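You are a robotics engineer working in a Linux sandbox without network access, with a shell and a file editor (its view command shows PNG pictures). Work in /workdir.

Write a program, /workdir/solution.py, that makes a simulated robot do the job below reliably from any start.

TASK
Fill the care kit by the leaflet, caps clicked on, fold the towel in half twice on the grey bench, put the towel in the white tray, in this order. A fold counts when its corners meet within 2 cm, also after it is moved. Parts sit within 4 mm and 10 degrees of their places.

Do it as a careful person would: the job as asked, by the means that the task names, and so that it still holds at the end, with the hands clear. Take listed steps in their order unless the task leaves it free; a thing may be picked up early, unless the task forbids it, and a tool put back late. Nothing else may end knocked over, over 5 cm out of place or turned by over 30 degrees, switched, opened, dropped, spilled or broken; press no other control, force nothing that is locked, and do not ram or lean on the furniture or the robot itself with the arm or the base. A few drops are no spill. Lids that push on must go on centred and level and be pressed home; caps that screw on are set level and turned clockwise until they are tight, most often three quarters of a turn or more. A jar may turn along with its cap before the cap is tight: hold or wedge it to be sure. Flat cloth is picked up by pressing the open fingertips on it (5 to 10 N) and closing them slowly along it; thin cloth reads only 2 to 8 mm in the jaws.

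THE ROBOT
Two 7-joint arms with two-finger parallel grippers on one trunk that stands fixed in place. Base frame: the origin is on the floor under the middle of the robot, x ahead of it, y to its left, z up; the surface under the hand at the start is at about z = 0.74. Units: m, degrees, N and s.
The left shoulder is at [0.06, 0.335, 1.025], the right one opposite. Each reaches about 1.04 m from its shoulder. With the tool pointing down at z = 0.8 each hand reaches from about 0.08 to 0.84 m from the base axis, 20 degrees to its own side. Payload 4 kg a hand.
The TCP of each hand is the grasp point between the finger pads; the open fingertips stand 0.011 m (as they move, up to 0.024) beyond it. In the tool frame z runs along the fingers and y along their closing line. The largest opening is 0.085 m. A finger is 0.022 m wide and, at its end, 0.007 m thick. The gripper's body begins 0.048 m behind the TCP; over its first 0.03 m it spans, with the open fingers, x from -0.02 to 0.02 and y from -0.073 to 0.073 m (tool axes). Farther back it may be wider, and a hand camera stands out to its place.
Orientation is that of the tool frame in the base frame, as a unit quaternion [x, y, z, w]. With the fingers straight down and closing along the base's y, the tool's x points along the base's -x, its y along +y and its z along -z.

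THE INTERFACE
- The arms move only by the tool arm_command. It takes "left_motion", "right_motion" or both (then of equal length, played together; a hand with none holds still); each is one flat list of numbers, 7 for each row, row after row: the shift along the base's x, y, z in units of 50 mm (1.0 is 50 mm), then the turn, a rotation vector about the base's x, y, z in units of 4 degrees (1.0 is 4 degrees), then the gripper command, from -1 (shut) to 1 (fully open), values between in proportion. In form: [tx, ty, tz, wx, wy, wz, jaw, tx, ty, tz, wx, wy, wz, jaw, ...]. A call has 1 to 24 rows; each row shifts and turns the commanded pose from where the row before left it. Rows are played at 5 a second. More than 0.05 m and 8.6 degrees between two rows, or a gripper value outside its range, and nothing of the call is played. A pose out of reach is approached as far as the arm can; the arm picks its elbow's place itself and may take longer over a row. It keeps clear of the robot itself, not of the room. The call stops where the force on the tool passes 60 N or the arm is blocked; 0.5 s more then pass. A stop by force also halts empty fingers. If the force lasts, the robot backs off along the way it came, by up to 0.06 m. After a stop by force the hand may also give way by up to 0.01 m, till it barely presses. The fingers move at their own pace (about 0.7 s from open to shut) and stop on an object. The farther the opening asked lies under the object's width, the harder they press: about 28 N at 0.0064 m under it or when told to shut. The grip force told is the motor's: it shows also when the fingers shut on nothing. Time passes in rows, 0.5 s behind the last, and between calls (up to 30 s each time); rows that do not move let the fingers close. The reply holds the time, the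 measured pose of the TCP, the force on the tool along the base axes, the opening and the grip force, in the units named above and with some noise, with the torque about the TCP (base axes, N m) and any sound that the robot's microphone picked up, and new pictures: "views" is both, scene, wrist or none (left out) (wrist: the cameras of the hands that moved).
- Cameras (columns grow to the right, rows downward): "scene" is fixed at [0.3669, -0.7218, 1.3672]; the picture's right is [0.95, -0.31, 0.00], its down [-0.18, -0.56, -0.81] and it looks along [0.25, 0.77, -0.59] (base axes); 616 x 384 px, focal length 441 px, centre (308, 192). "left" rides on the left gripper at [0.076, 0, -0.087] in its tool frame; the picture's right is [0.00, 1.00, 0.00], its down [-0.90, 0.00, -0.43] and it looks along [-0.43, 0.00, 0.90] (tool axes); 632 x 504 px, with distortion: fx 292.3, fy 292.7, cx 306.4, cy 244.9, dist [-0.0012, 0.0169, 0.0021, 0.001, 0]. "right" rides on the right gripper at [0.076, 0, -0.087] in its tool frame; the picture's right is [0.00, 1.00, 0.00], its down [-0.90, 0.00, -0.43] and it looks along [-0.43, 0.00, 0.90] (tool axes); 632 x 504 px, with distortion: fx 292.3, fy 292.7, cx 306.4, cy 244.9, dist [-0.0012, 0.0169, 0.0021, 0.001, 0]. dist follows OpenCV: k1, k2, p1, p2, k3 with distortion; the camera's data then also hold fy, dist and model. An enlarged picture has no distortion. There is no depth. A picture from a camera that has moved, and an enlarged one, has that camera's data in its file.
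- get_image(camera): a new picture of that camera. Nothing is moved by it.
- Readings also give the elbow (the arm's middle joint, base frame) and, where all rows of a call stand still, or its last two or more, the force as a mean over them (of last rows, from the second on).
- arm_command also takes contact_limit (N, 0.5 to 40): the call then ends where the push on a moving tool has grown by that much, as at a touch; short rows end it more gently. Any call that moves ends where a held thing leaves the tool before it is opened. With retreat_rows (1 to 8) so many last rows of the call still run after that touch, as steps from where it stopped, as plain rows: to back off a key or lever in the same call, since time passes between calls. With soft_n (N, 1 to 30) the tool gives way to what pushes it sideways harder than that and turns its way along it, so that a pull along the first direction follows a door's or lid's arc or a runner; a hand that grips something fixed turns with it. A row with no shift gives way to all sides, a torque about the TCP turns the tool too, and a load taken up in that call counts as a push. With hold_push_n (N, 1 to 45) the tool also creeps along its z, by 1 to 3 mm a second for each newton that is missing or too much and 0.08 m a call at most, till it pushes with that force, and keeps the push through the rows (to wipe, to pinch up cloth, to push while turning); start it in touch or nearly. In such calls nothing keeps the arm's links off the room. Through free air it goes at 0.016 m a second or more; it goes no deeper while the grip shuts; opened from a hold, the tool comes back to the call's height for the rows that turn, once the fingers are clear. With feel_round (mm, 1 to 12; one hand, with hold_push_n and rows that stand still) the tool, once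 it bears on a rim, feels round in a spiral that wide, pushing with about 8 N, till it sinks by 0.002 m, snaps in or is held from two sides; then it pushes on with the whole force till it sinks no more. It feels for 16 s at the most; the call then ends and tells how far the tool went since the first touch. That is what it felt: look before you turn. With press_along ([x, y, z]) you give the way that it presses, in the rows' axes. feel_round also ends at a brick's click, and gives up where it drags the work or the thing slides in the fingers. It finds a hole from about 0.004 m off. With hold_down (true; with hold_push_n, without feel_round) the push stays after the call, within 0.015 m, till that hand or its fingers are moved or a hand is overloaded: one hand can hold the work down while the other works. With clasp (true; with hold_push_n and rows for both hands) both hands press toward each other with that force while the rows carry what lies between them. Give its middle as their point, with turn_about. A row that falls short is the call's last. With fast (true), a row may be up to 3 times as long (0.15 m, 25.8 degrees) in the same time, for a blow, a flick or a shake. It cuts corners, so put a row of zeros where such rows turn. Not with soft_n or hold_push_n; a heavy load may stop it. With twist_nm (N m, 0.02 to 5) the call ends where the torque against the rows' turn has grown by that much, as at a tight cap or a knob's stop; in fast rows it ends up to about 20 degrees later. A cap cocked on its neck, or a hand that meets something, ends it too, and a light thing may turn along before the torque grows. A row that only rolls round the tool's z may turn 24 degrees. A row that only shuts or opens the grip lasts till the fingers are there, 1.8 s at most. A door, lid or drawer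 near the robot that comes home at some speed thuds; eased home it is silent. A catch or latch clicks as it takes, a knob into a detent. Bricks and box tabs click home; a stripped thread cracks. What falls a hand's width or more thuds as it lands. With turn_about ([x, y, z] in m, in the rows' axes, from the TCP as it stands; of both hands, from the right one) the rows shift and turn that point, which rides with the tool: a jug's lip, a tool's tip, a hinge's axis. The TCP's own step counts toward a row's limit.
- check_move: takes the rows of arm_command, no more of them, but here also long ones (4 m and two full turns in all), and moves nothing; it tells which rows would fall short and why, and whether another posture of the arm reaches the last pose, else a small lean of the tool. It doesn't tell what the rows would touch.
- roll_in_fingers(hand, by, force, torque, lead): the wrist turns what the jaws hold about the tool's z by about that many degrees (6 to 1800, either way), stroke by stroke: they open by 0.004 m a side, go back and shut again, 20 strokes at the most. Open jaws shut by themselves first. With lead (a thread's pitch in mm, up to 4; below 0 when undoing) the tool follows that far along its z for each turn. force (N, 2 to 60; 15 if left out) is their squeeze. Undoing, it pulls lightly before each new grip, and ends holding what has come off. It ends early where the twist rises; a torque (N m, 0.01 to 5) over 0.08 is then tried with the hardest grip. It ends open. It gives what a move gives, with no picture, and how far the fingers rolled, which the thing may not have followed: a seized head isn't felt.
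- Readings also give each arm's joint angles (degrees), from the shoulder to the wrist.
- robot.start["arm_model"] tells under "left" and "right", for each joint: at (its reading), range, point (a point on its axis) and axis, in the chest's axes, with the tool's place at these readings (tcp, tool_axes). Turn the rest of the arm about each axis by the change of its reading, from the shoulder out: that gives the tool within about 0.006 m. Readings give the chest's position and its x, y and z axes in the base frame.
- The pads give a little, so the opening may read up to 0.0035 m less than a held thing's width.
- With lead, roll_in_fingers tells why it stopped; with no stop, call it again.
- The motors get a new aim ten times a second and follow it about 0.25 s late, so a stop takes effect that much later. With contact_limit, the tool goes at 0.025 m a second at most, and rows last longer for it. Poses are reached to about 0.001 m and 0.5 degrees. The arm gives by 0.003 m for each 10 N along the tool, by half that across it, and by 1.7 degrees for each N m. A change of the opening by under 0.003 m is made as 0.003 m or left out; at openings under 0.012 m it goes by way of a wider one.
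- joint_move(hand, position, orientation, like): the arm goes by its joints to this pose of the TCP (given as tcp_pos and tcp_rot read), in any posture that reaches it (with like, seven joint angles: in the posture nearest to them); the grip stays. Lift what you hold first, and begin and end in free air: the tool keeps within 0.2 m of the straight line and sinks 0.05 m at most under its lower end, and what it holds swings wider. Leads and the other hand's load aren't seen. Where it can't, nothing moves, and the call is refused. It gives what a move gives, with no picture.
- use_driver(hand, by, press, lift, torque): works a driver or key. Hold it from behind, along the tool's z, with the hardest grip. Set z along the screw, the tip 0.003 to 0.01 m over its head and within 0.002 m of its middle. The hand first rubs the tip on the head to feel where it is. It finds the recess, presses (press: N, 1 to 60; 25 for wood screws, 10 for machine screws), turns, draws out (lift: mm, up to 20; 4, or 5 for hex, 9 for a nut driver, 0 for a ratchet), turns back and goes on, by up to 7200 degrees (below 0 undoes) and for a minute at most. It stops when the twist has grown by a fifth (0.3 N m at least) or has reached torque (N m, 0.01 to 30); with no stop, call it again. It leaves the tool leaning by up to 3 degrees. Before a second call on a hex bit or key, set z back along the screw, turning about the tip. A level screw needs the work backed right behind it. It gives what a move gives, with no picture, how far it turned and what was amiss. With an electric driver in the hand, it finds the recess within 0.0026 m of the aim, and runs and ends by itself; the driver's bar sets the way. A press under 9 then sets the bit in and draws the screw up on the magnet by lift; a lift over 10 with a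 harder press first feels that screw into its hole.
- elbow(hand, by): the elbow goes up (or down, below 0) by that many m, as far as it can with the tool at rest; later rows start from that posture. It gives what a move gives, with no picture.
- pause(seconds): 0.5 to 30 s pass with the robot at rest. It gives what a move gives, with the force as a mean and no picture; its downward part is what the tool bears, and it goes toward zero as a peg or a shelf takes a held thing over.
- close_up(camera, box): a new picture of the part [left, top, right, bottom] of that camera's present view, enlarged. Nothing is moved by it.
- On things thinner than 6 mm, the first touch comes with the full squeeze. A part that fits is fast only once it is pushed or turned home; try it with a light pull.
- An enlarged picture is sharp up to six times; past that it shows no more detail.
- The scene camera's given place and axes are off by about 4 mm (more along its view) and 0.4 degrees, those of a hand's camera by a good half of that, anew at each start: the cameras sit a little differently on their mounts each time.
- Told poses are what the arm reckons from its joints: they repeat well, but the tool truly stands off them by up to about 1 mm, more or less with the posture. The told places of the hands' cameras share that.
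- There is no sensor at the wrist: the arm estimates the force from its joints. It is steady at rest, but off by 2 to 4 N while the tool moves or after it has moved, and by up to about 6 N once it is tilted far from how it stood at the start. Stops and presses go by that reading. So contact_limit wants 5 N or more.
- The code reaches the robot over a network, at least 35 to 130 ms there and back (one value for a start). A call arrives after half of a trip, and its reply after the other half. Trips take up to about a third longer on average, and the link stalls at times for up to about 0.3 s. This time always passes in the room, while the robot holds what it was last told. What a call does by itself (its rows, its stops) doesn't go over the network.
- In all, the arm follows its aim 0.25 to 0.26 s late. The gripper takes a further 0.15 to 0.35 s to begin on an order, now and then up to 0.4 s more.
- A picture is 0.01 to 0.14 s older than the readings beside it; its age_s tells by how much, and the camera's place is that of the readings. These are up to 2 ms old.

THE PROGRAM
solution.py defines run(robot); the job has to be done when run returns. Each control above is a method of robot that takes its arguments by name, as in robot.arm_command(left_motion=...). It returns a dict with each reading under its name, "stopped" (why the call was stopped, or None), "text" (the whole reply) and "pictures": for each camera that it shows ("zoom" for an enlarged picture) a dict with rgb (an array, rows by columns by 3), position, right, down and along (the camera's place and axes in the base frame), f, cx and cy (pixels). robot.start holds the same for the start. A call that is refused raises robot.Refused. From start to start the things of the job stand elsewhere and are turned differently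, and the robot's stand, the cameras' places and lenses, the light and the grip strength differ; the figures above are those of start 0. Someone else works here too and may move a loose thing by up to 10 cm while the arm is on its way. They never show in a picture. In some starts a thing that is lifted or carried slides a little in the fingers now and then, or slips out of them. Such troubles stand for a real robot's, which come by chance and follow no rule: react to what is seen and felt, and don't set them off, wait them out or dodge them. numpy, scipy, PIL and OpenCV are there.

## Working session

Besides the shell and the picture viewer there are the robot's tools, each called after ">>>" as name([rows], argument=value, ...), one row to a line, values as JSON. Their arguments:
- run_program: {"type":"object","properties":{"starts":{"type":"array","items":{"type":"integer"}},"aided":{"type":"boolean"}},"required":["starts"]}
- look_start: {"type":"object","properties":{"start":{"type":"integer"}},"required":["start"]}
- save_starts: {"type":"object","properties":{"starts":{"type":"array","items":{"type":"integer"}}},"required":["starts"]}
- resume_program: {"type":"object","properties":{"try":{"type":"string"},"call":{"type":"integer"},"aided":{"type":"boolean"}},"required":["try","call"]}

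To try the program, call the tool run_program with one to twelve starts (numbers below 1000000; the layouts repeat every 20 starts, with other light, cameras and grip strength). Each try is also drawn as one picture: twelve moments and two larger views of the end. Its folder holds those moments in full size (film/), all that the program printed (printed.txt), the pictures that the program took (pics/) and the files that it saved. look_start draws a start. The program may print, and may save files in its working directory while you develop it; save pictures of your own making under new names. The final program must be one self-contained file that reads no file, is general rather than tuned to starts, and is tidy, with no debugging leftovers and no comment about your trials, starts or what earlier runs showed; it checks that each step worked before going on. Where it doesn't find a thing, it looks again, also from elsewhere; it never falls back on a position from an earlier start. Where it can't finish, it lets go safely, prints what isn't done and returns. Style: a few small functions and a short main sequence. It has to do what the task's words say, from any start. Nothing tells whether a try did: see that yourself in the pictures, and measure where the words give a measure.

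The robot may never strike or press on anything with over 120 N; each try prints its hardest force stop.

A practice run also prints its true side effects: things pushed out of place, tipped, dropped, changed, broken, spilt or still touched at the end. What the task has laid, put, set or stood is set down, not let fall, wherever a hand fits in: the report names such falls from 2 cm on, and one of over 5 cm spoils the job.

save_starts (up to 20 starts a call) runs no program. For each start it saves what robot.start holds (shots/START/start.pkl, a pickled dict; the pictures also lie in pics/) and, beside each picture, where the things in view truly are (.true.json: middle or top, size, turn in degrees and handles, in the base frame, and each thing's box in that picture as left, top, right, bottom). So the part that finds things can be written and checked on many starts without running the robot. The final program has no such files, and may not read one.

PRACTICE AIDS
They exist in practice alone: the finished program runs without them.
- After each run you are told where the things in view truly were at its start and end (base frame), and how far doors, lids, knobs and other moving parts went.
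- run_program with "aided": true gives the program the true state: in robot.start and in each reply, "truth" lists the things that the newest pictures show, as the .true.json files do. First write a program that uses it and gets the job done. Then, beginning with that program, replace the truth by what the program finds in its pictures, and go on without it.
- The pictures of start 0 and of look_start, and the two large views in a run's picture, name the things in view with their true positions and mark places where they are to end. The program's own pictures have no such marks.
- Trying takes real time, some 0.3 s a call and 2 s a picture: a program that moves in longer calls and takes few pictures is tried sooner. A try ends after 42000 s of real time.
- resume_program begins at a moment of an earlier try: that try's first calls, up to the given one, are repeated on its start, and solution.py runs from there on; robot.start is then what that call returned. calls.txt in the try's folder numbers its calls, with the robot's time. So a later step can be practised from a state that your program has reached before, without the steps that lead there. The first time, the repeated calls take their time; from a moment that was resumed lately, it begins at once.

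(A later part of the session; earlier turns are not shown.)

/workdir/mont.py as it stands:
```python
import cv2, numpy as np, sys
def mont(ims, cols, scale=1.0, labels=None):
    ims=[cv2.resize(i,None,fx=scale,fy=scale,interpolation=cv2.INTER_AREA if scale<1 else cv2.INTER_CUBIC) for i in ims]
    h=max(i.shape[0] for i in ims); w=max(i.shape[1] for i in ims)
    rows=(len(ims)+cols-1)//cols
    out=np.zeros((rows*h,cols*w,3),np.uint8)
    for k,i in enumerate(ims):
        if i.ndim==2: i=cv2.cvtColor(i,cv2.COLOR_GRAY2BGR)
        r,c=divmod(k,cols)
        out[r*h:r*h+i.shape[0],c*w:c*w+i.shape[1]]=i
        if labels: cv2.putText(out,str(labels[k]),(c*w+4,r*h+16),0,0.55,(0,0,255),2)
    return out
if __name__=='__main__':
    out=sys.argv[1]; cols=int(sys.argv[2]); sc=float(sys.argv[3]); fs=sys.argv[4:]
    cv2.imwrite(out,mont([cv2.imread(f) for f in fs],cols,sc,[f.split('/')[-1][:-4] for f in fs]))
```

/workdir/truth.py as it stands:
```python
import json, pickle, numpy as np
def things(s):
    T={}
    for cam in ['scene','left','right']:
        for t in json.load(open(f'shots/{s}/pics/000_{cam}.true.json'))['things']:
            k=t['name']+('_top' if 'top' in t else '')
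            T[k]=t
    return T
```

>>> look_start(start=15)

```text
t: 0.0
left_tcp_pos: [0.3729, 0.0426, 1.036]
left_tcp_rot: [0.002, 1.0, 0.001, -0.001]
left_force: [0.0, 0.0, 0.0]
left_torque: [0.0, 0.0, 0.0]
left_gripper_width: 0.0852
left_grip_force: 0.1
left_joint angles: [24.0, 18.9, -25.6, 87.5, 8.3, 75.5, 129.7]
left_elbow: [0.1849, 0.2811, 1.4239]
right_tcp_pos: [0.4723, -0.4521, 1.0365]
right_tcp_rot: [-0.001, 1.0, 0.0, 0.001]
right_force: [0.0, 0.0, 0.0]
right_torque: [0.0, 0.0, 0.0]
right_gripper_width: 0.0852
right_grip_force: 0.1
right_joint angles: [22.1, 23.1, 56.9, 88.9, -19.6, 78.6, -143.3]
right_elbow: [0.2211, -0.274, 1.4099]
chest position: [-0.0002, 0.0, 1.0249]
chest axes: [[1.0, 0.0004, 0.0], [-0.0004, 1.0, 0.0], [0.0, 0.0, 1.0]]
pictures: runs/002_start15/pics/000_scene.png, runs/002_start15/pics/000_right.png, runs/002_start15/pics/000_left.png
```

```bash
cd /workdir; python3 - <<'E'
from truth import *
for s in range(20):
    T=things(s); d=pickle.load(open(f'shots/{s}/start.pkl','rb'))
    tr=T['white tray']; b=T.get('grey bench_top',{}); lf=T.get('care kit leaflet',{}); tw=T['towel']
    print(s,'tray',tr['centre'],tr['yaw'],'bench',b.get('top'),'leaf',lf.get('centre'),lf.get('yaw'),'tw',tw['centre'],tw['top_z'],tw['lies_open'])
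print()
for s in range(20):
    T=things(s);tw=T['towel']
    print(s,(np.array(tw['own_corners'])-[*tw['centre'][:2],0.74]).round(3).tolist())
print()
names=['lens mist bottle','black dust blower','anti-fog dropper','seal grease pot','purple lens brush','yellow swab tube','blue mist cap','green dropper cap','orange grease lid','purple brush cap']
for s in range(20):
    T=things(s); tr=T['white tray']; a=np.radians(tr['yaw']); R=np.array([[np.cos(a),-np.sin(a)],[np.sin(a),np.cos(a)]])
    print(s,[ (R.T@(np.array(T[n]['centre'][:2])-tr['centre'][:2])*1000).round().astype(int).tolist() if n in T else None for n in names], set(T)-set(names)-{'white tray','white tray_top','towel','grey bench_top','care kit leaflet'})
print([ all(things(s).get(n,things(0)[n])['size']==things(0)[n]['size'] for n in names) for s in range(20)])
for s in range(20):
    d=pickle.load(open(f'shots/{s}/start.pkl','rb'))
    print(s,d['left_tcp_pos'],d['right_tcp_pos'],[ (d['pictures'][c]['rgb'].shape[:2],d['pictures'][c]['f']) for c in d['pictures']], d['pictures']['scene']['position'])
E
```

```text
0 tray [0.571, -0.221, 0.751] 165.0 bench [0.748, -0.236, 0.74] leaf [0.873, -0.117, 0.873] -89.0 tw [0.605, 0.154, 0.766] 0.833 0.29
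1 tray [0.536, -0.372, 0.751] 1.0 bench [0.648, -0.286, 0.74] leaf [0.771, -0.203, 0.873] -91.0 tw [0.494, 0.056, 0.768] 0.838 0.29
2 tray [0.555, -0.325, 0.751] 172.0 bench [0.698, -0.336, 0.74] leaf [0.823, -0.236, 0.873] -90.0 tw [0.534, 0.06, 0.769] 0.84 0.28
3 tray [0.532, -0.418, 0.751] -14.0 bench None leaf None None tw [0.608, 0.062, 0.767] 0.83 0.29
4 tray [0.471, -0.333, 0.751] -21.0 bench [0.698, -0.286, 0.74] leaf None None tw [0.496, 0.055, 0.766] 0.834 0.29
5 tray [0.418, -0.404, 0.751] 83.0 bench [0.598, -0.336, 0.74] leaf [0.724, -0.221, 0.873] -96.0 tw [0.478, 0.033, 0.767] 0.836 0.28
6 tray [0.565, -0.218, 0.751] -14.0 bench [0.748, -0.186, 0.74] leaf None None tw [0.511, 0.222, 0.769] 0.837 0.29
7 tray [0.628, -0.425, 0.751] 75.0 bench [0.798, -0.386, 0.74] leaf None None tw [0.546, 0.017, 0.77] 0.841 0.28
8 tray [0.346, -0.428, 0.751] -10.0 bench [0.598, -0.336, 0.74] leaf [0.722, -0.206, 0.873] -85.0 tw [0.402, 0.022, 0.769] 0.84 0.29
9 tray [0.533, -0.183, 0.751] -176.0 bench [0.748, -0.236, 0.74] leaf [0.868, -0.1, 0.873] -90.0 tw [0.571, 0.153, 0.77] 0.84 0.28
10 tray [0.36, -0.478, 0.751] 17.0 bench [0.598, -0.386, 0.74] leaf [0.721, -0.254, 0.873] -98.0 tw [0.396, -0.045, 0.769] 0.84 0.28
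11 tray [0.417, -0.382, 0.751] 165.0 bench [0.598, -0.386, 0.74] leaf [0.726, -0.322, 0.873] -86.0 tw [0.366, 0.024, 0.766] 0.833 0.28
12 tray [0.419, -0.351, 0.751] -99.0 bench [0.598, -0.336, 0.74] leaf [0.721, -0.206, 0.873] -85.0 tw [0.463, 0.112, 0.769] 0.839 0.28
13 tray [0.503, -0.4, 0.751] -90.0 bench [0.698, -0.336, 0.74] leaf None None tw [0.531, 0.025, 0.768] 0.833 0.29
14 tray [0.515, -0.288, 0.751] 178.0 bench [0.698, -0.286, 0.74] leaf None None tw [0.496, 0.072, 0.771] 0.843 0.29
15 tray [0.511, -0.341, 0.751] -175.0 bench [0.648, -0.336, 0.74] leaf [0.773, -0.239, 0.873] -85.0 tw [0.483, 0.056, 0.769] 0.84 0.29
16 tray [0.538, -0.286, 0.751] -148.0 bench [0.748, -0.336, 0.74] leaf None None tw [0.635, 0.043, 0.769] 0.839 0.28
17 tray [0.55, -0.323, 0.751] 31.0 bench [0.748, -0.236, 0.74] leaf None None tw [0.6, 0.142, 0.771] 0.842 0.28
18 tray [0.531, -0.253, 0.751] -8.0 bench [0.648, -0.186, 0.74] leaf [0.773, -0.064, 0.873] -88.0 tw [0.437, 0.196, 0.77] 0.841 0.29
19 tray [0.488, -0.366, 0.751] -21.0 bench [0.648, -0.286, 0.74] leaf None None tw [0.466, 0.15, 0.767] 0.833 0.29

0 [[0.09, -0.059, 0.002], [0.078, 0.049, 0.001], [-0.076, 0.028, 0.001], [-0.053, -0.061, 0.001]]
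1 [[0.102, -0.034, 0.002], [0.066, 0.062, 0.001], [-0.081, 0.004, 0.002], [-0.033, -0.072, 0.001]]
2 [[0.086, -0.066, 0.004], [0.081, 0.043, 0.001], [-0.074, 0.032, 0.002], [-0.055, -0.058, 0.001]]
3 [[0.093, -0.044, 0.001], [0.065, 0.054, 0.001], [-0.08, 0.019, 0.001], [-0.043, -0.066, 0.001]]
4 [[0.098, -0.037, 0.002], [0.079, 0.051, 0.001], [-0.08, 0.007, 0.002], [-0.032, -0.072, 0.001]]
5 [[0.099, -0.037, 0.002], [0.064, 0.062, 0.001], [-0.081, 0.003, 0.002], [-0.036, -0.071, 0.001]]
6 [[0.098, -0.051, 0.004], [0.071, 0.048, 0.001], [-0.078, 0.014, 0.002], [-0.042, -0.053, 0.001]]
7 [[0.091, -0.058, 0.005], [0.076, 0.047, 0.001], [-0.078, 0.023, 0.002], [-0.052, -0.063, 0.001]]
8 [[0.103, -0.027, 0.004], [0.075, 0.062, 0.001], [-0.081, -0.001, 0.002], [-0.027, -0.076, 0.001]]
9 [[0.085, -0.066, 0.005], [0.074, 0.039, 0.001], [-0.078, 0.022, 0.002], [-0.052, -0.062, 0.001]]
10 [[0.106, -0.021, 0.004], [0.047, 0.074, 0.001], [-0.081, -0.01, 0.001], [-0.021, -0.077, 0.001]]
11 [[0.079, -0.068, 0.001], [0.092, 0.03, 0.001], [-0.076, 0.034, 0.001], [-0.058, -0.054, 0.001]]
12 [[0.07, -0.08, 0.003], [0.081, 0.025, 0.001], [-0.072, 0.037, 0.002], [-0.063, -0.051, 0.001]]
13 [[0.094, -0.048, 0.004], [0.065, 0.049, 0.001], [-0.083, 0.01, 0.001], [-0.044, -0.071, 0.001]]
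14 [[0.106, -0.026, 0.001], [0.055, 0.069, 0.001], [-0.075, -0.004, 0.002], [-0.023, -0.054, 0.001]]
15 [[0.084, -0.069, 0.001], [0.075, 0.04, 0.001], [-0.073, 0.026, 0.002], [-0.052, -0.047, 0.001]]
16 [[0.093, -0.052, 0.004], [0.072, 0.048, 0.001], [-0.081, 0.012, 0.002], [-0.044, -0.067, 0.001]]
17 [[0.097, -0.048, 0.004], [0.067, 0.05, 0.001], [-0.079, 0.008, 0.002], [-0.039, -0.073, 0.001]]
18 [[0.095, -0.054, 0.005], [0.072, 0.042, 0.001], [-0.079, 0.014, 0.002], [-0.046, -0.068, 0.001]]
19 [[0.076, -0.07, 0.006], [0.096, 0.026, 0.001], [-0.073, 0.04, 0.001], [-0.06, -0.052, 0.001]]

0 [[60, 5], [-53, 2], [-59, -58], [1, -58], [61, -57], [7, 4], [-66, -114], [69, -113], [-18, -114], [28, -114]] set()
1 [[60, 4], [-54, 3], [-60, -58], [0, -58], [60, -58], [7, 4], [-67, -114], [67, -114], [-20, -114], [27, -114]] set()
2 [[60, 4], [-54, 3], [-60, -58], [0, -58], [61, -57], [8, 4], [-65, -114], [68, -114], [-18, -114], [29, -113]] set()
3 [[60, 5], [-54, 2], [-60, -58], [0, -58], [61, -58], [7, 4], [-65, -114], [69, -114], [-18, -114], [28, -114]] {'teal t-shirt'}
4 [[61, 4], [-54, 2], [-60, -57], [0, -58], [60, -58], [7, 4], [-66, -113], [68, -114], [-20, -114], [28, -114]] set()
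5 [[60, 4], [-55, 1], [-60, -59], [0, -58], [60, -58], [7, 4], [-65, -115], [68, -115], [-19, -114], [28, -114]] set()
6 [[60, 4], [-54, 2], [-60, -57], [0, -58], [60, -58], [7, 4], [-67, -113], [68, -114], [-19, -114], [27, -114]] set()
7 [[60, 5], [-54, 1], [-59, -58], [1, -58], [61, -57], [7, 4], [-65, -115], [69, -114], [-18, -115], [30, -114]] set()
8 [[60, 5], [-54, 2], [-60, -58], [0, -58], [60, -57], [6, 4], [-66, -114], [68, -114], [-18, -114], [28, -114]] set()
9 [[60, 4], [-54, 3], [-60, -58], [0, -58], [60, -58], [7, 4], [-67, -114], [67, -115], [-20, -114], [27, -114]] set()
10 [[60, 4], [-54, 2], [-60, -58], [0, -58], [60, -58], [7, 4], [-66, -114], [68, -114], [-19, -114], [28, -114]] {'teal t-shirt'}
11 [[60, 5], [-54, 2], [-60, -58], [0, -58], [60, -57], [7, 4], [-66, -114], [68, -113], [-19, -114], [28, -114]] {'teal t-shirt'}
12 [[60, 4], [-54, 3], [-61, -58], [0, -58], [60, -58], [6, 4], [-66, -114], [68, -114], [-19, -113], [28, -114]] set()
13 [[60, 4], [-54, 2], [-60, -58], [0, -58], [60, -58], [7, 4], [-66, -114], [68, -114], [-19, -114], [28, -114]] set()
14 [[60, 4], [-54, 1], [-60, -58], [0, -58], [60, -58], [7, 4], [-65, -114], [69, -114], [-18, -115], [29, -114]] set()
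15 [[60, 4], [-54, 2], [-60, -58], [0, -58], [59, -58], [7, 3], [-67, -114], [67, -114], [-20, -114], [27, -115]] set()
16 [[59, 4], [-54, 2], [-61, -58], [-1, -57], [60, -57], [6, 4], [-67, -114], [68, -114], [-19, -114], [28, -114]] set()
17 [[60, 5], [-54, 2], [-60, -59], [0, -57], [61, -58], [7, 4], [-65, -114], [68, -113], [-18, -114], [28, -114]] set()
18 [[60, 3], [-54, 3], [-61, -57], [0, -58], [60, -58], [8, 4], [-67, -113], [68, -115], [-20, -114], [27, -114]] {'teal t-shirt'}
19 [[60, 4], [-54, 2], [-60, -58], [0, -58], [60, -58], [7, 4], [-65, -114], [68, -114], [-18, -114], [28, -114]] {'teal t-shirt'}
[True, True, True, True, True, True, True, True, True, True, True, True, True, True, True, True, True, True, True, True]
0 [0.5194, 0.1592, 0.9876] [0.5283, -0.3382, 1.0046] [((384, 616), 440.7), ((504, 632), 292.3), ((504, 632), 292.3)] [ 0.3669 -0.7218  1.3672]
1 [0.376, -0.0137, 1.0162] [0.4743, -0.4109, 1.0231] [((384, 616), 474.6), ((504, 632), 292.3), ((504, 632), 292.3)] [-0.0149 -0.6655  1.3784]
2 [0.374, 0.0406, 1.0471] [0.518, -0.3818, 1.0603] [((384, 616), 527.5), ((504, 632), 292.3), ((504, 632), 292.3)] [ 0.2596 -0.5701  1.5919]
3 [0.3758, 0.0036, 1.0301] [0.4994, -0.5627, 0.9823] [((384, 616), 527.5), ((504, 632), 292.3), ((504, 632), 292.3)] [-0.0127  0.389   1.9804]
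4 [0.3763, 0.0108, 1.0275] [0.4799, -0.4073, 0.9855] [((384, 616), 527.5), ((504, 632), 292.3), ((504, 632), 292.3)] [0.1204 0.6174 1.4269]
5 [0.5435, -0.0038, 1.0707] [0.4599, -0.45, 1.037] [((384, 616), 436.2), ((504, 632), 292.3), ((504, 632), 292.3)] [ 0.0802 -0.7916  1.4112]
6 [0.4513, 0.0876, 1.0611] [0.4649, -0.2818, 1.0576] [((384, 616), 527.5), ((504, 632), 292.3), ((504, 632), 292.3)] [0.2234 0.7479 1.3353]
7 [0.3762, -0.0051, 1.0209] [0.4347, -0.4561, 1.0824] [((384, 616), 527.5), ((504, 632), 292.3), ((504, 632), 292.3)] [0.2877 0.5491 1.3967]
8 [0.375, -0.0282, 1.022] [0.4119, -0.4797, 1.0901] [((384, 616), 408.8), ((504, 632), 292.3), ((504, 632), 292.3)] [-0.0058 -0.8525  1.4437]
9 [0.4199, 0.1867, 1.0757] [0.5091, -0.1885, 1.0385] [((384, 616), 527.5), ((504, 632), 292.3), ((504, 632), 292.3)] [0.111  0.6215 1.343 ]
10 [0.3752, -0.025, 1.0033] [0.4834, -0.5671, 1.0003] [((384, 616), 527.5), ((504, 632), 292.3), ((504, 632), 292.3)] [-0.1327 -0.7964  1.4349]
11 [0.3744, -0.0337, 1.062] [0.4756, -0.5829, 0.9971] [((384, 616), 527.5), ((504, 632), 292.3), ((504, 632), 292.3)] [0.1201 0.539  1.335 ]
12 [0.376, -0.0017, 1.0285] [0.4769, -0.4922, 1.0189] [((384, 616), 423.8), ((504, 632), 292.3), ((504, 632), 292.3)] [ 0.1063 -0.7481  1.456 ]
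13 [0.3768, -0.011, 1.0867] [0.5075, -0.5116, 1.0231] [((384, 616), 517.9), ((504, 632), 292.3), ((504, 632), 292.3)] [0.2052 0.0752 1.7965]
14 [0.522, 0.1518, 1.0374] [0.4445, -0.3127, 1.0743] [((384, 616), 527.5), ((504, 632), 292.3), ((504, 632), 292.3)] [0.1304 0.3324 1.6005]
15 [0.3729, 0.0426, 1.036] [0.4723, -0.4521, 1.0365] [((384, 616), 527.5), ((504, 632), 292.3), ((504, 632), 292.3)] [ 0.2109 -0.0193  1.7483]
16 [0.3728, 0.0469, 1.0292] [0.5149, -0.3997, 1.0319] [((384, 616), 454.1), ((504, 632), 292.3), ((504, 632), 292.3)] [ 0.1145 -0.6457  1.4538]
17 [0.3742, 0.0423, 1.0405] [0.4525, -0.3005, 1.0692] [((384, 616), 418.1), ((504, 632), 292.3), ((504, 632), 292.3)] [0.4361 0.7193 1.4402]
18 [0.5268, 0.132, 1.0125] [0.5509, -0.3659, 0.9933] [((384, 616), 527.5), ((504, 632), 292.3), ((504, 632), 292.3)] [-0.0713 -0.6953  1.782 ]
19 [0.3757, -0.015, 1.0059] [0.4185, -0.5104, 0.9887] [((384, 616), 494.9), ((504, 632), 292.3), ((504, 632), 292.3)] [ 0.1222 -0.0242  1.7664]
```

View /workdir/runs/002_start15/pics/000_scene.png

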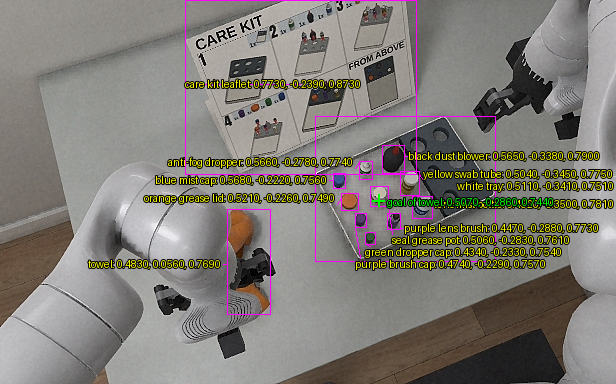

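```bash
cd /workdir; cat > solution.py <<'E'
import numpy as np, cv2, sys, os, time
from scipy.spatial.transform import Rotation as Rot

def save(name,p):
    cv2.imwrite(name+'.png',p['rgb'][:,:,::-1])

def run(robot):
    print(os.getcwd(), sys.version, [a for a in dir(robot) if not a.startswith('_')])
    r=robot.close_up(camera='scene',box=[190,0,420,170])
    print(r['text']); print({k:v for k,v in r['pictures']['zoom'].items() if k!='rgb'}, r['pictures']['zoom']['rgb'].shape)
    # right hand camera towards leaflet
    s=robot.start
    p=np.array(s['right_tcp_pos']); q=Rot.from_quat(s['right_tcp_rot'])
    goal=np.array([0.50,-0.25,0.98]); gq=Rot.from_euler('y',-35,degrees=True)*Rot.from_quat([0,1,0,0])
    d=goal-p; w=np.degrees((gq*q.inv()).as_rotvec()); n=10
    rows=np.tile(np.r_[d/n/0.05,w/n/4,1],n).tolist()
    r=robot.arm_command(right_motion=rows,views='both')
    print(r['text'])
    for box in [[100,50,532,400],[100,50,316,225],[316,50,532,225],[100,180,316,355],[316,180,532,355]]:
        r=robot.close_up(camera='right',box=box)
        print({k:v for k,v in r['pictures']['zoom'].items() if k!='rgb'}, r['pictures']['zoom']['rgb'].shape)
E
```

```text
(no output)
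```

>>> run_program(starts=[15])

```text
start 15: the program ran to its end; ended at 3 s after 7 calls; force stops 0; side effects: none; picture: runs/003_start15/film.png
truly, at the start (base frame, m): white tray middle [0.511, -0.341, 0.751], turned -175.0 degrees; lens mist bottle middle [0.452, -0.35, 0.781], turned -175.0 degrees; black dust blower middle [0.565, -0.338, 0.79], turned -175.0 degrees; anti-fog dropper middle [0.566, -0.278, 0.774], turned -175.0 degrees; seal grease pot middle [0.506, -0.283, 0.761], turned -175.0 degrees; purple lens brush middle [0.447, -0.288, 0.773], turned -175.0 degrees; yellow swab tube middle [0.504, -0.345, 0.775], turned -175.0 degrees; blue mist cap middle [0.568, -0.222, 0.756], turned -175.0 degrees; green dropper cap middle [0.434, -0.233, 0.754], turned -175.0 degrees; orange grease lid middle [0.521, -0.226, 0.749], turned -175.0 degrees; purple brush cap middle [0.474, -0.229, 0.757], turned -175.0 degrees; towel middle [0.483, 0.056, 0.769], its own corners [[0.567, -0.013, 0.741], [0.558, 0.096, 0.741], [0.41, 0.082, 0.742], [0.431, 0.009, 0.741]], 29% lying open; grey bench top [0.648, -0.336, 0.74], turned 90.0 degrees; white tray top [0.507, -0.286, 0.744], turned -175.0 degrees; care kit leaflet middle [0.773, -0.239, 0.873], turned -85.0 degrees
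truly, at the end (base frame, m): white tray middle [0.511, -0.341, 0.751], turned -175.0 degrees; lens mist bottle middle [0.452, -0.35, 0.781], turned -175.0 degrees; black dust blower middle [0.565, -0.338, 0.79], turned -175.0 degrees; anti-fog dropper middle [0.566, -0.278, 0.774], turned -175.0 degrees; seal grease pot middle [0.506, -0.283, 0.761], turned -175.0 degrees; purple lens brush middle [0.447, -0.288, 0.773], turned -175.0 degrees; yellow swab tube middle [0.504, -0.345, 0.775], turned -175.0 degrees; blue mist cap middle [0.568, -0.222, 0.756], turned -175.0 degrees; green dropper cap middle [0.434, -0.233, 0.754], turned -175.0 degrees; orange grease lid middle [0.521, -0.226, 0.749], turned -175.0 degrees; purple brush cap middle [0.474, -0.229, 0.757], turned -175.0 degrees; towel middle [0.483, 0.056, 0.769], its own corners [[0.567, -0.013, 0.741], [0.558, 0.096, 0.741], [0.41, 0.082, 0.742], [0.431, 0.009, 0.741]], 29% lying open; grey bench top [0.648, -0.336, 0.74], turned 90.0 degrees; white tray top [0.507, -0.286, 0.744], turned -175.0 degrees; care kit leaflet middle [0.773, -0.239, 0.873], turned -85.0 degrees
/workdir/runs/003_start15 3.13.15 (main, Aug  5 2026, 12:25:43) [GCC 15.3.0] ['Refused', 'start']
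2.26 times; it has an f, cx and cy of its own
{'position': array([ 0.2109, -0.0193,  1.7483]), 'right': array([-0.3556, -0.9346,  0.    ]), 'down': array([-0.8712,  0.3315, -0.3621]), 'along': array([ 0.3384, -0.1288, -0.9321]), 'f': 1191.6, 'cx': 314.8, 'cy': 433.7, 'age_s': 0.108} (384, 616, 3)
t: 2.7
left_tcp_pos: [0.373, 0.0424, 1.0359]
left_tcp_rot: [0.002, 1.0, 0.001, -0.001]
left_force: [0.2, -0.6, -1.8]
left_torque: [0.03, 0.02, 0.0]
left_gripper_width: 0.0852
left_grip_force: 0.0
left_joint angles: [24.0, 18.9, -25.6, 87.5, 8.3, 75.5, 129.7]
left_elbow: [0.1849, 0.2811, 1.4239]
right_tcp_pos: [0.4999, -0.2512, 0.9808]
right_tcp_rot: [0.003, 0.954, -0.001, 0.301]
right_force: [-0.5, -0.9, 1.7]
right_torque: [0.06, 0.2, 0.23]
right_gripper_width: 0.0852
right_grip_force: 0.0
right_joint angles: [81.5, 10.5, 74.7, 127.9, -15.8, 15.0, -176.6]
right_elbow: [0.082, -0.2499, 1.437]
right joints allow a turn about the tool's z of: [50.0, -360.0]
chest position: [-0.0002, -0.0001, 1.0249]
chest axes: [[1.0, 0.0, 0.0], [0.0, 1.0, 0.0001], [0.0, -0.0001, 1.0]]
{'position': array([ 0.3886, -0.2504,  1.0087]), 'right': array([5.1e-03, 1.0e+00, 9.0e-04]), 'down': array([ 0.4921, -0.0033,  0.8706]), 'along': array([ 0.8706, -0.0039, -0.492 ]), 'f': 422.4, 'cx': 303.0, 'cy': 281.4, 'age_s': 0.041} (504, 632, 3)
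{'position': array([ 0.3887, -0.2504,  1.0086]), 'right': array([4.1e-03, 1.0e+00, 7.0e-04]), 'down': array([ 0.492 , -0.0026,  0.8706]), 'along': array([ 0.8706, -0.0033, -0.492 ]), 'f': 842.6, 'cx': 599.1, 'cy': 561.6, 'age_s': 0.055} (504, 632, 3)
{'position': array([ 0.3887, -0.2504,  1.0086]), 'right': array([3.9e-03, 1.0e+00, 9.0e-04]), 'down': array([ 0.4921, -0.0026,  0.8706]), 'along': array([ 0.8706, -0.003 , -0.4921]), 'f': 842.6, 'cx': -20.5, 'cy': 561.6, 'age_s': 0.048} (504, 632, 3)
{'position': array([ 0.3887, -0.2505,  1.0086]), 'right': array([0.0037, 1.    , 0.001 ]), 'down': array([ 0.4922, -0.0026,  0.8705]), 'along': array([ 0.8705, -0.0028, -0.4922]), 'f': 844.2, 'cx': 599.6, 'cy': 187.6, 'age_s': 0.052} (504, 632, 3)
{'position': array([ 0.3887, -0.2505,  1.0086]), 'right': array([0.0036, 1.    , 0.0011]), 'down': array([ 0.4922, -0.0027,  0.8705]), 'along': array([ 0.8705, -0.0027, -0.4923]), 'f': 844.6, 'cx': -21.3, 'cy': 187.4, 'age_s': 0.055} (504, 632, 3)
```

```bash
cd /workdir; ls -R runs/003_start15; cat runs/003_start15/calls.txt; python3 mont.py viz/a.png 2 1.0 runs/003_start15/pics/00[4-7]*.png
```

```text
runs/003_start15:
calls.txt
film
film.png
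pics
printed.txt
solution.py

runs/003_start15/film:
00_0s.png
01_0s.png
02_0s.png
03_3s.png
04_3s.png
05_3s.png
06_3s.png
07_3s.png
08_3s.png
09_3s.png
10_3s.png
11_3s.png

runs/003_start15/pics:
000_left.json
000_left.png
000_right.json
000_right.png
000_scene.json
000_scene.png
001_zoom.json
001_zoom.png
002_right.json
002_right.png
002_scene.json
002_scene.png
003_zoom.json
003_zoom.png
004_zoom.json
004_zoom.png
005_zoom.json
005_zoom.png
006_zoom.json
006_zoom.png
007_zoom.json
007_zoom.png
1 0.1 s close_up
2 2.7 s arm_command
3 2.8 s close_up
4 2.9 s close_up
5 2.9 s close_up
6 3.0 s close_up
7 3.0 s close_up
```

View /workdir/viz/a.png

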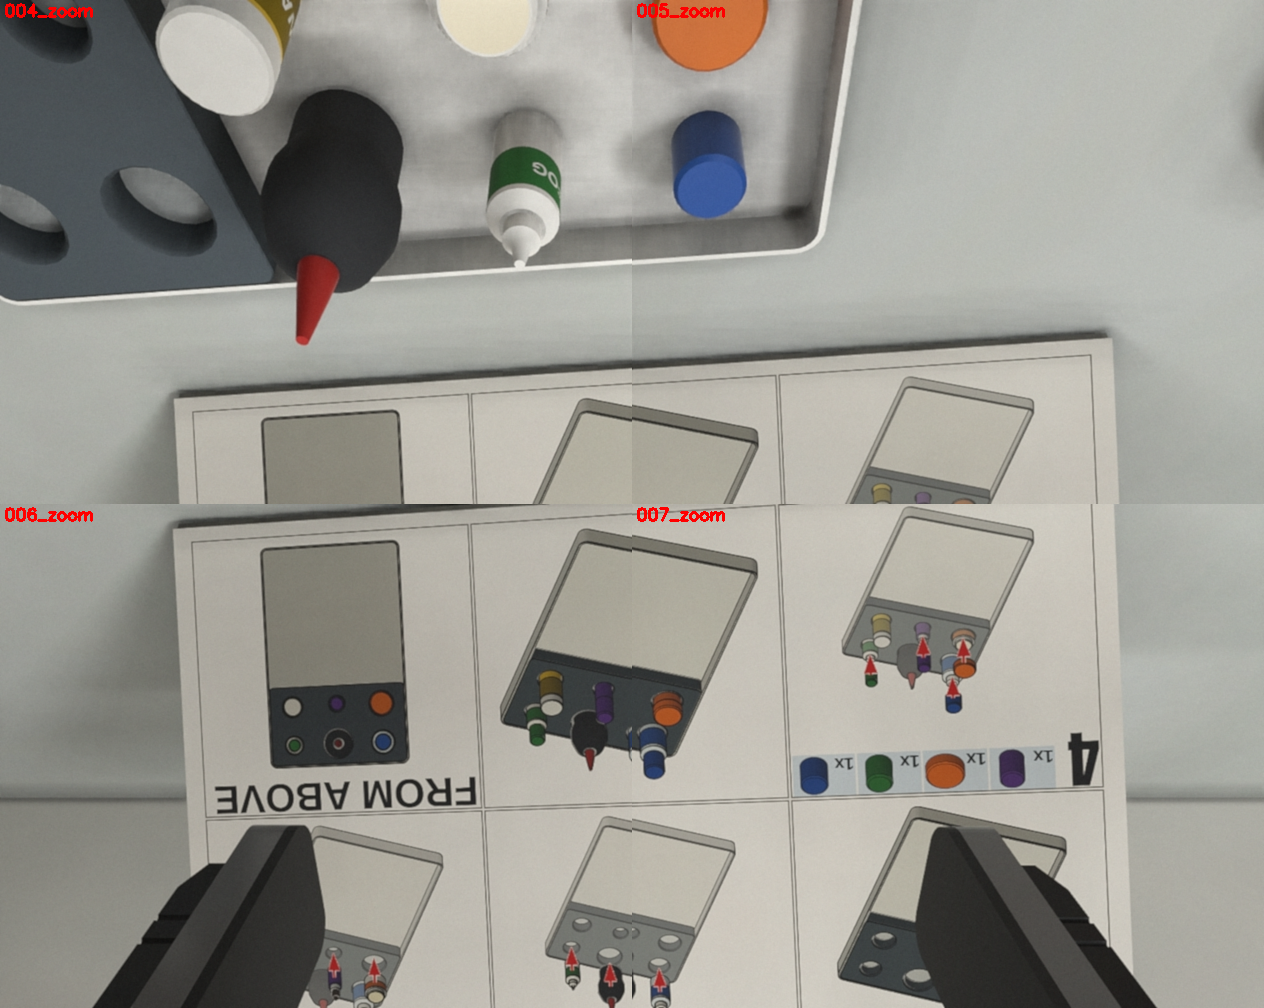

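View /workdir/runs/003_start15/pics/001_zoom.png

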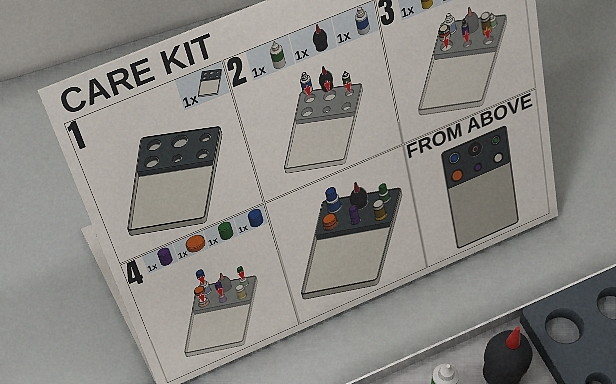

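```bash
cd /workdir; which gcc g++ cc clang; python3 -V; python3 -c "
import importlib.metadata as m
print(sorted((d.metadata['Name'],d.version) for d in m.distributions()))"
cat > lib0.py <<'E'
import numpy as np, cv2
from scipy.spatial.transform import Rotation as Rot
DOWN=Rot.from_quat([0,1,0,0])
def pose(yaw=0,pitch=0):
    return Rot.from_euler('z',yaw,degrees=True)*Rot.from_euler('y',pitch,degrees=True)*DOWN
class R:
    def __init__(s,robot):
        s.r=robot; s.last=robot.start
        s.p={h:np.array(s.last[h+'_tcp_pos']) for h in('left','right')}
        s.q={h:Rot.from_quat(s.last[h+'_tcp_rot']) for h in('left','right')}
        s.j={h:(1.0 if s.last[h+'_gripper_width']>0.08 else -1.0 if s.last[h+'_grip_force']>3 else s.last[h+'_gripper_width']/0.0425-1) for h in('left','right')}
    def sync(s,h):
        s.p[h]=np.array(s.last[h+'_tcp_pos']); s.q[h]=Rot.from_quat(s.last[h+'_tcp_rot'])
    def move(s,step=0.04,n=None,hold=0,**kw):
        """left=(pos,rot,jaw)"""
        g={h:kw.pop(h) for h in('left','right') if h in kw}
        D={}
        N=n or 1
        for h,(p,q,j) in g.items():
            p=s.p[h] if p is None else np.array(p,float); q=s.q[h] if q is None else q; j=s.j[h] if j is None else j
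            d=p-s.p[h]; w=np.degrees((q*s.q[h].inv()).as_rotvec())
            D[h]=(d,w,s.j[h],j,p,q)
            N=max(N,int(np.ceil(np.linalg.norm(d)/step-1e-6)),int(np.ceil(np.linalg.norm(w)/8)))
        rows={h:[np.r_[d/N/0.05,w/N/4,j0+(j-j0)*(k+1)/N] for k in range(N)]+[np.r_[0,0,0,0,0,0,j]]*hold for h,(d,w,j0,j,p,q) in D.items()}
        for k in range(0,N+hold,24):
            a=dict(kw)
            if k+24<N+hold: a.pop('views',None)
            s.last=s.r.arm_command(**{h+'_motion':np.clip(np.ravel(rows[h][k:k+24]),-9,9).tolist() for h in rows},**a)
            if s.last['stopped']: break
        for h,(d,w,j0,j,p,q) in D.items():
            s.p[h]=p; s.q[h]=q; s.j[h]=j
            if s.last['stopped'] or 'hold_push_n' in kw: s.sync(h)
        return s.last
    def say(s,tag,hs=('left','right')):
        print(tag,'t',s.last['t'],'stop',s.last['stopped'],*[f"| {h} {s.last[h+'_tcp_pos']} F{s.last[h+'_force']} w{s.last[h+'_gripper_width']} g{s.last[h+'_grip_force']}" for h in hs])
def towel(r):
    t=r.get('truth')
    if isinstance(t,dict): t=t.get('things',t)
    for x in t or []:
        if x['name']=='towel': return x
def project(p,X):
    d=np.asarray(X)-p['position']; z=d@p['along']
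    return np.stack([p['cx']+p['f']*(d@p['right'])/z,p['cy']+p.get('fy',p['f'])*(d@p['down'])/z],-1)
E
cat > solution.py <<'E'
import sys; sys.path.insert(0,'/workdir')
from lib0 import *
import time
def run(robot):
    a=R(robot)
    print(type(robot.start['truth']), towel(robot.start))
    c=np.array(towel(robot.start)['centre'])
    # towel from four sides
    a.move(right=([0.40,-0.55,1.1],None,None))
    for yaw in [0,90,180,-90]:
        t0=time.time()
        q=pose(yaw,-20)
        cam_dir=q.apply([-0.43,0,0.9]); cam=c-cam_dir*0.27
        p=cam-q.apply([0.076,0,-0.087])
        print(robot.check_move(left_motion=np.r_[(p-a.p['left'])/0.05,np.degrees((q*a.q['left'].inv()).as_rotvec())/4,1].tolist())['text'])
        r=a.move(left=(p,q,1)); a.say(yaw); print(r['left_joint angles'],time.time()-t0)
        a.sync('left')
        robot.close_up(camera='left',box=[146,105,466,360])
        if yaw==180: a.move(left=(None,pose(90),1));a.move(left=(None,pose(0),1))
E
```

```text
Python 3.13.15
[('PyOpenGL', '3.1.10'), ('absl-py', '2.2.2'), ('etils', '1.12.0'), ('fsspec', '2024.12.0'), ('glfw', '2.10.0'), ('importlib_resources', '6.4.4'), ('mujoco', '3.10.0'), ('numpy', '2.3.5'), ('opencv-python-headless', '4.12.0.88'), ('pillow', '12.3.0'), ('scipy', '1.16.1'), ('typing_extensions', '4.15.0'), ('zipp', '3.21.0')]which: no gcc in (/usr/local/sbin:/usr/local/bin:/usr/sbin:/usr/bin:/sbin:/bin)
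which: no g++ in (/usr/local/sbin:/usr/local/bin:/usr/sbin:/usr/bin:/sbin:/bin)
which: no cc in (/usr/local/sbin:/usr/local/bin:/usr/sbin:/usr/bin:/sbin:/bin)
which: no clang in (/usr/local/sbin:/usr/local/bin:/usr/sbin:/usr/bin:/sbin:/bin)
```

>>> run_program(starts=[15], aided=true)

```text
start 15: the program ran to its end; ended at 19 s after 15 calls; force stops 0; side effects: none; picture: runs/004_start15/film.png
truly, at the start (base frame, m): white tray middle [0.511, -0.341, 0.751], turned -175.0 degrees; lens mist bottle middle [0.452, -0.35, 0.781], turned -175.0 degrees; black dust blower middle [0.565, -0.338, 0.79], turned -175.0 degrees; anti-fog dropper middle [0.566, -0.278, 0.774], turned -175.0 degrees; seal grease pot middle [0.506, -0.283, 0.761], turned -175.0 degrees; purple lens brush middle [0.447, -0.288, 0.773], turned -175.0 degrees; yellow swab tube middle [0.504, -0.345, 0.775], turned -175.0 degrees; blue mist cap middle [0.568, -0.222, 0.756], turned -175.0 degrees; green dropper cap middle [0.434, -0.233, 0.754], turned -175.0 degrees; orange grease lid middle [0.521, -0.226, 0.749], turned -175.0 degrees; purple brush cap middle [0.474, -0.229, 0.757], turned -175.0 degrees; towel middle [0.483, 0.056, 0.769], its own corners [[0.567, -0.013, 0.741], [0.558, 0.096, 0.741], [0.41, 0.082, 0.742], [0.431, 0.009, 0.741]], 29% lying open; grey bench top [0.648, -0.336, 0.74], turned 90.0 degrees; white tray top [0.507, -0.286, 0.744], turned -175.0 degrees; care kit leaflet middle [0.773, -0.239, 0.873], turned -85.0 degrees
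truly, at the end (base frame, m): white tray middle [0.511, -0.341, 0.751], turned -175.0 degrees; lens mist bottle middle [0.452, -0.35, 0.781], turned -175.0 degrees; black dust blower middle [0.565, -0.338, 0.79], turned -175.0 degrees; anti-fog dropper middle [0.566, -0.278, 0.774], turned -175.0 degrees; seal grease pot middle [0.506, -0.283, 0.761], turned -175.0 degrees; purple lens brush middle [0.447, -0.288, 0.773], turned -175.0 degrees; yellow swab tube middle [0.504, -0.345, 0.775], turned -175.0 degrees; blue mist cap middle [0.568, -0.222, 0.756], turned -175.0 degrees; green dropper cap middle [0.434, -0.233, 0.754], turned -175.0 degrees; orange grease lid middle [0.521, -0.226, 0.749], turned -175.0 degrees; purple brush cap middle [0.474, -0.229, 0.757], turned -175.0 degrees; towel middle [0.483, 0.056, 0.769], its own corners [[0.567, -0.013, 0.741], [0.558, 0.096, 0.741], [0.41, 0.082, 0.742], [0.431, 0.009, 0.741]], 29% lying open; grey bench top [0.648, -0.336, 0.74], turned 90.0 degrees; white tray top [0.507, -0.286, 0.744], turned -175.0 degrees
<class 'list'> {'name': 'towel', 'centre': [0.483, 0.056, 0.769], 'corners': [[0.387, -0.009, 0.741], [0.587, -0.013, 0.744], [0.572, 0.127, 0.749], [0.374, 0.075, 0.741]], 'top_z': 0.84, 'own_corners': [[0.567, -0.013, 0.741], [0.558, 0.096, 0.741], [0.41, 0.082, 0.742], [0.431, 0.009, 0.741]], 'lies_open': 0.29}
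every row is in reach
0 t 2.8 stop None | left [0.392, 0.0561, 0.9016] F[-1.8, 0.5, 0.7] w0.0852 g0.2 | right [0.3993, -0.5507, 1.1002] F[-0.6, -0.3, 0.4] w0.0852 g0.1
[41.0, 20.0, -11.9, 117.2, 35.5, 35.4, 100.4] 2.3341729640960693
every row is in reach
90 t 6.0 stop None | left [0.4832, -0.0357, 0.9023] F[-0.2, 0.8, 0.4] w0.0852 g0.1 | right [0.3994, -0.5508, 1.1003] F[-0.5, 1.1, 0.1] w0.0852 g0.0
[50.3, 52.1, 6.0, 54.5, 8.9, 88.1, 42.4] 4.320611238479614
every row is in reach
180 t 9.1 stop None | left [0.575, 0.0559, 0.9017] F[2.1, -2.6, -0.8] w0.0852 g0.0 | right [0.3993, -0.5507, 1.1002] F[-0.4, 1.4, 0.1] w0.0852 g0.0
[27.5, 60.9, 13.5, 36.2, -18.4, 102.8, -19.7] 4.968944787979126
left hand would fall short: row 1 (row 1: joint 6, 7 at its end (1 is at the shoulder); short by 0.014 m and 11.0 degrees; another posture of the arm reaches the last pose)
-90 t 18.7 stop None | left [0.4922, 0.1373, 0.9019] F[-0.7, -0.6, 0.8] w0.0852 g0.2 | right [0.3993, -0.5507, 1.1003] F[0.6, 0.9, 0.9] w0.0852 g0.0
[-14.4, 98.3, -134.6, 101.9, 90.1, 117.0, 175.3] 5.169220447540283
```

```bash
cd /workdir; python3 mont.py viz/a.png 2 1.0 runs/004_start15/pics/*zoom.png
```

```text
(no output)
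```

View /workdir/viz/a.png

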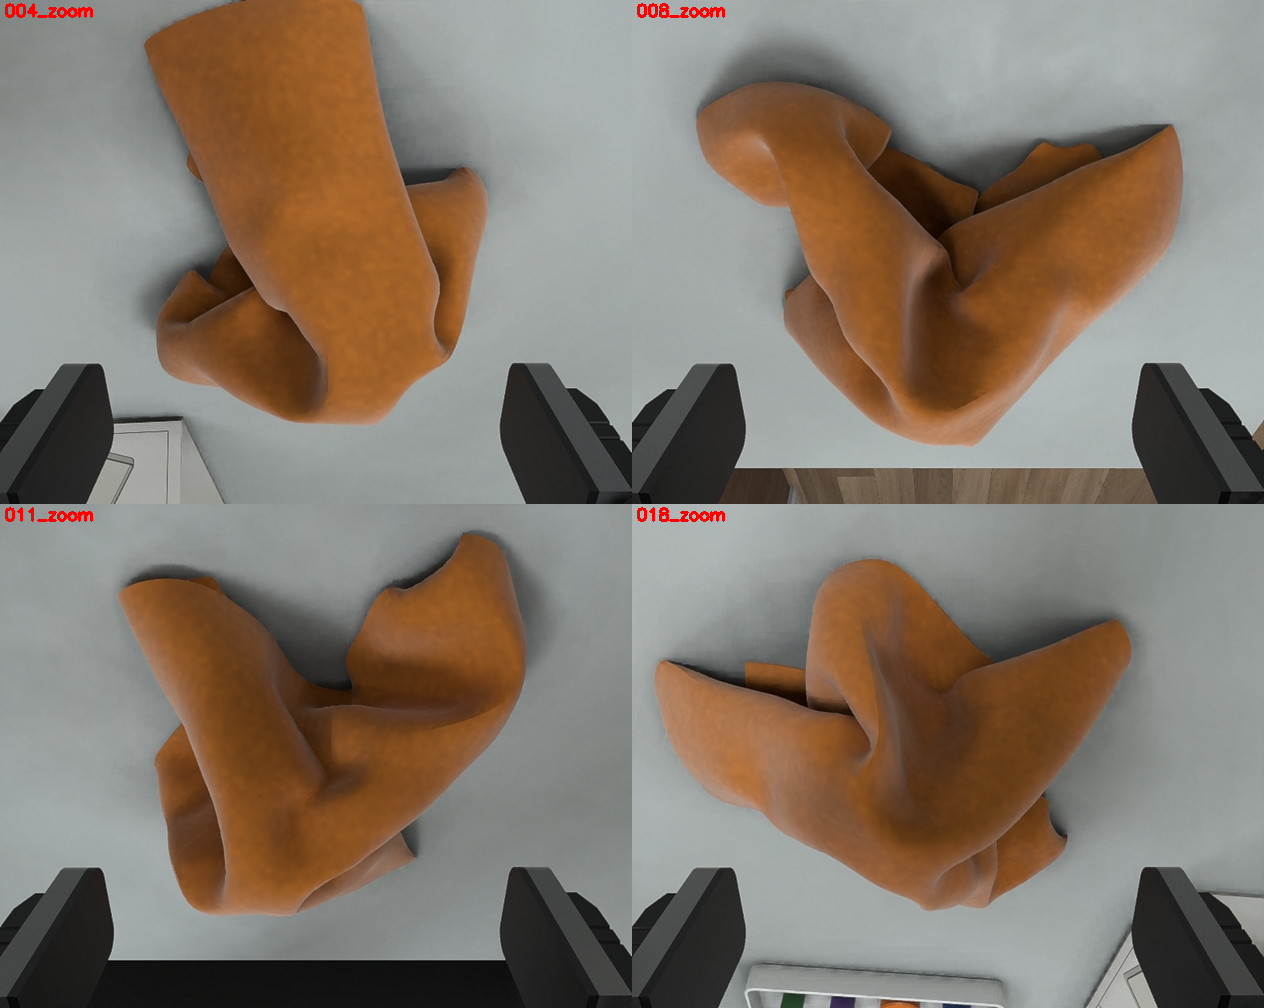

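```bash
cd /workdir; cat > solution.py <<'E'
import sys; sys.path.insert(0,'/workdir')
from lib0 import *
import time
def run(robot):
    a=R(robot); t0=time.time()
    tw=towel(robot.start); c=np.array(tw['own_corners'][0])
    def rep(tag):
        a.say(tag); t=towel(a.last); print('   ',t and (t['own_corners'],t['lies_open']), round(time.time()-t0,1))
    a.move(right=([0.30,-0.40,0.95],Rot.from_euler('z',60,degrees=True)*pose(0,-50),None))
    # grab the lobe with corner 0
    g=np.array([0.562,0.0,0.85])
    a.move(left=(g,pose(-30),0.3),views='wrist'); rep('above')
    a.move(left=([g[0],g[1],0.765],None,None)); rep('low')
    a.move(left=([g[0],g[1],0.74],None,None),step=0.005,contact_limit=7,views='wrist'); rep('touch')
    a.move(left=(None,None,-1),n=8,hold=3,hold_push_n=7,views='wrist'); rep('shut')
    a.move(left=([g[0],g[1],0.85],None,None),step=0.02,views='both'); rep('lift1')
    a.move(left=([0.48,0.06,1.0],None,None),step=0.02,views='both'); rep('lift2')
    a.move(left=([0.48,0.06,1.2],None,None),step=0.02,views='both'); rep('lift3')
    robot.get_image(camera='right')
E
```

```text
(no output)
```

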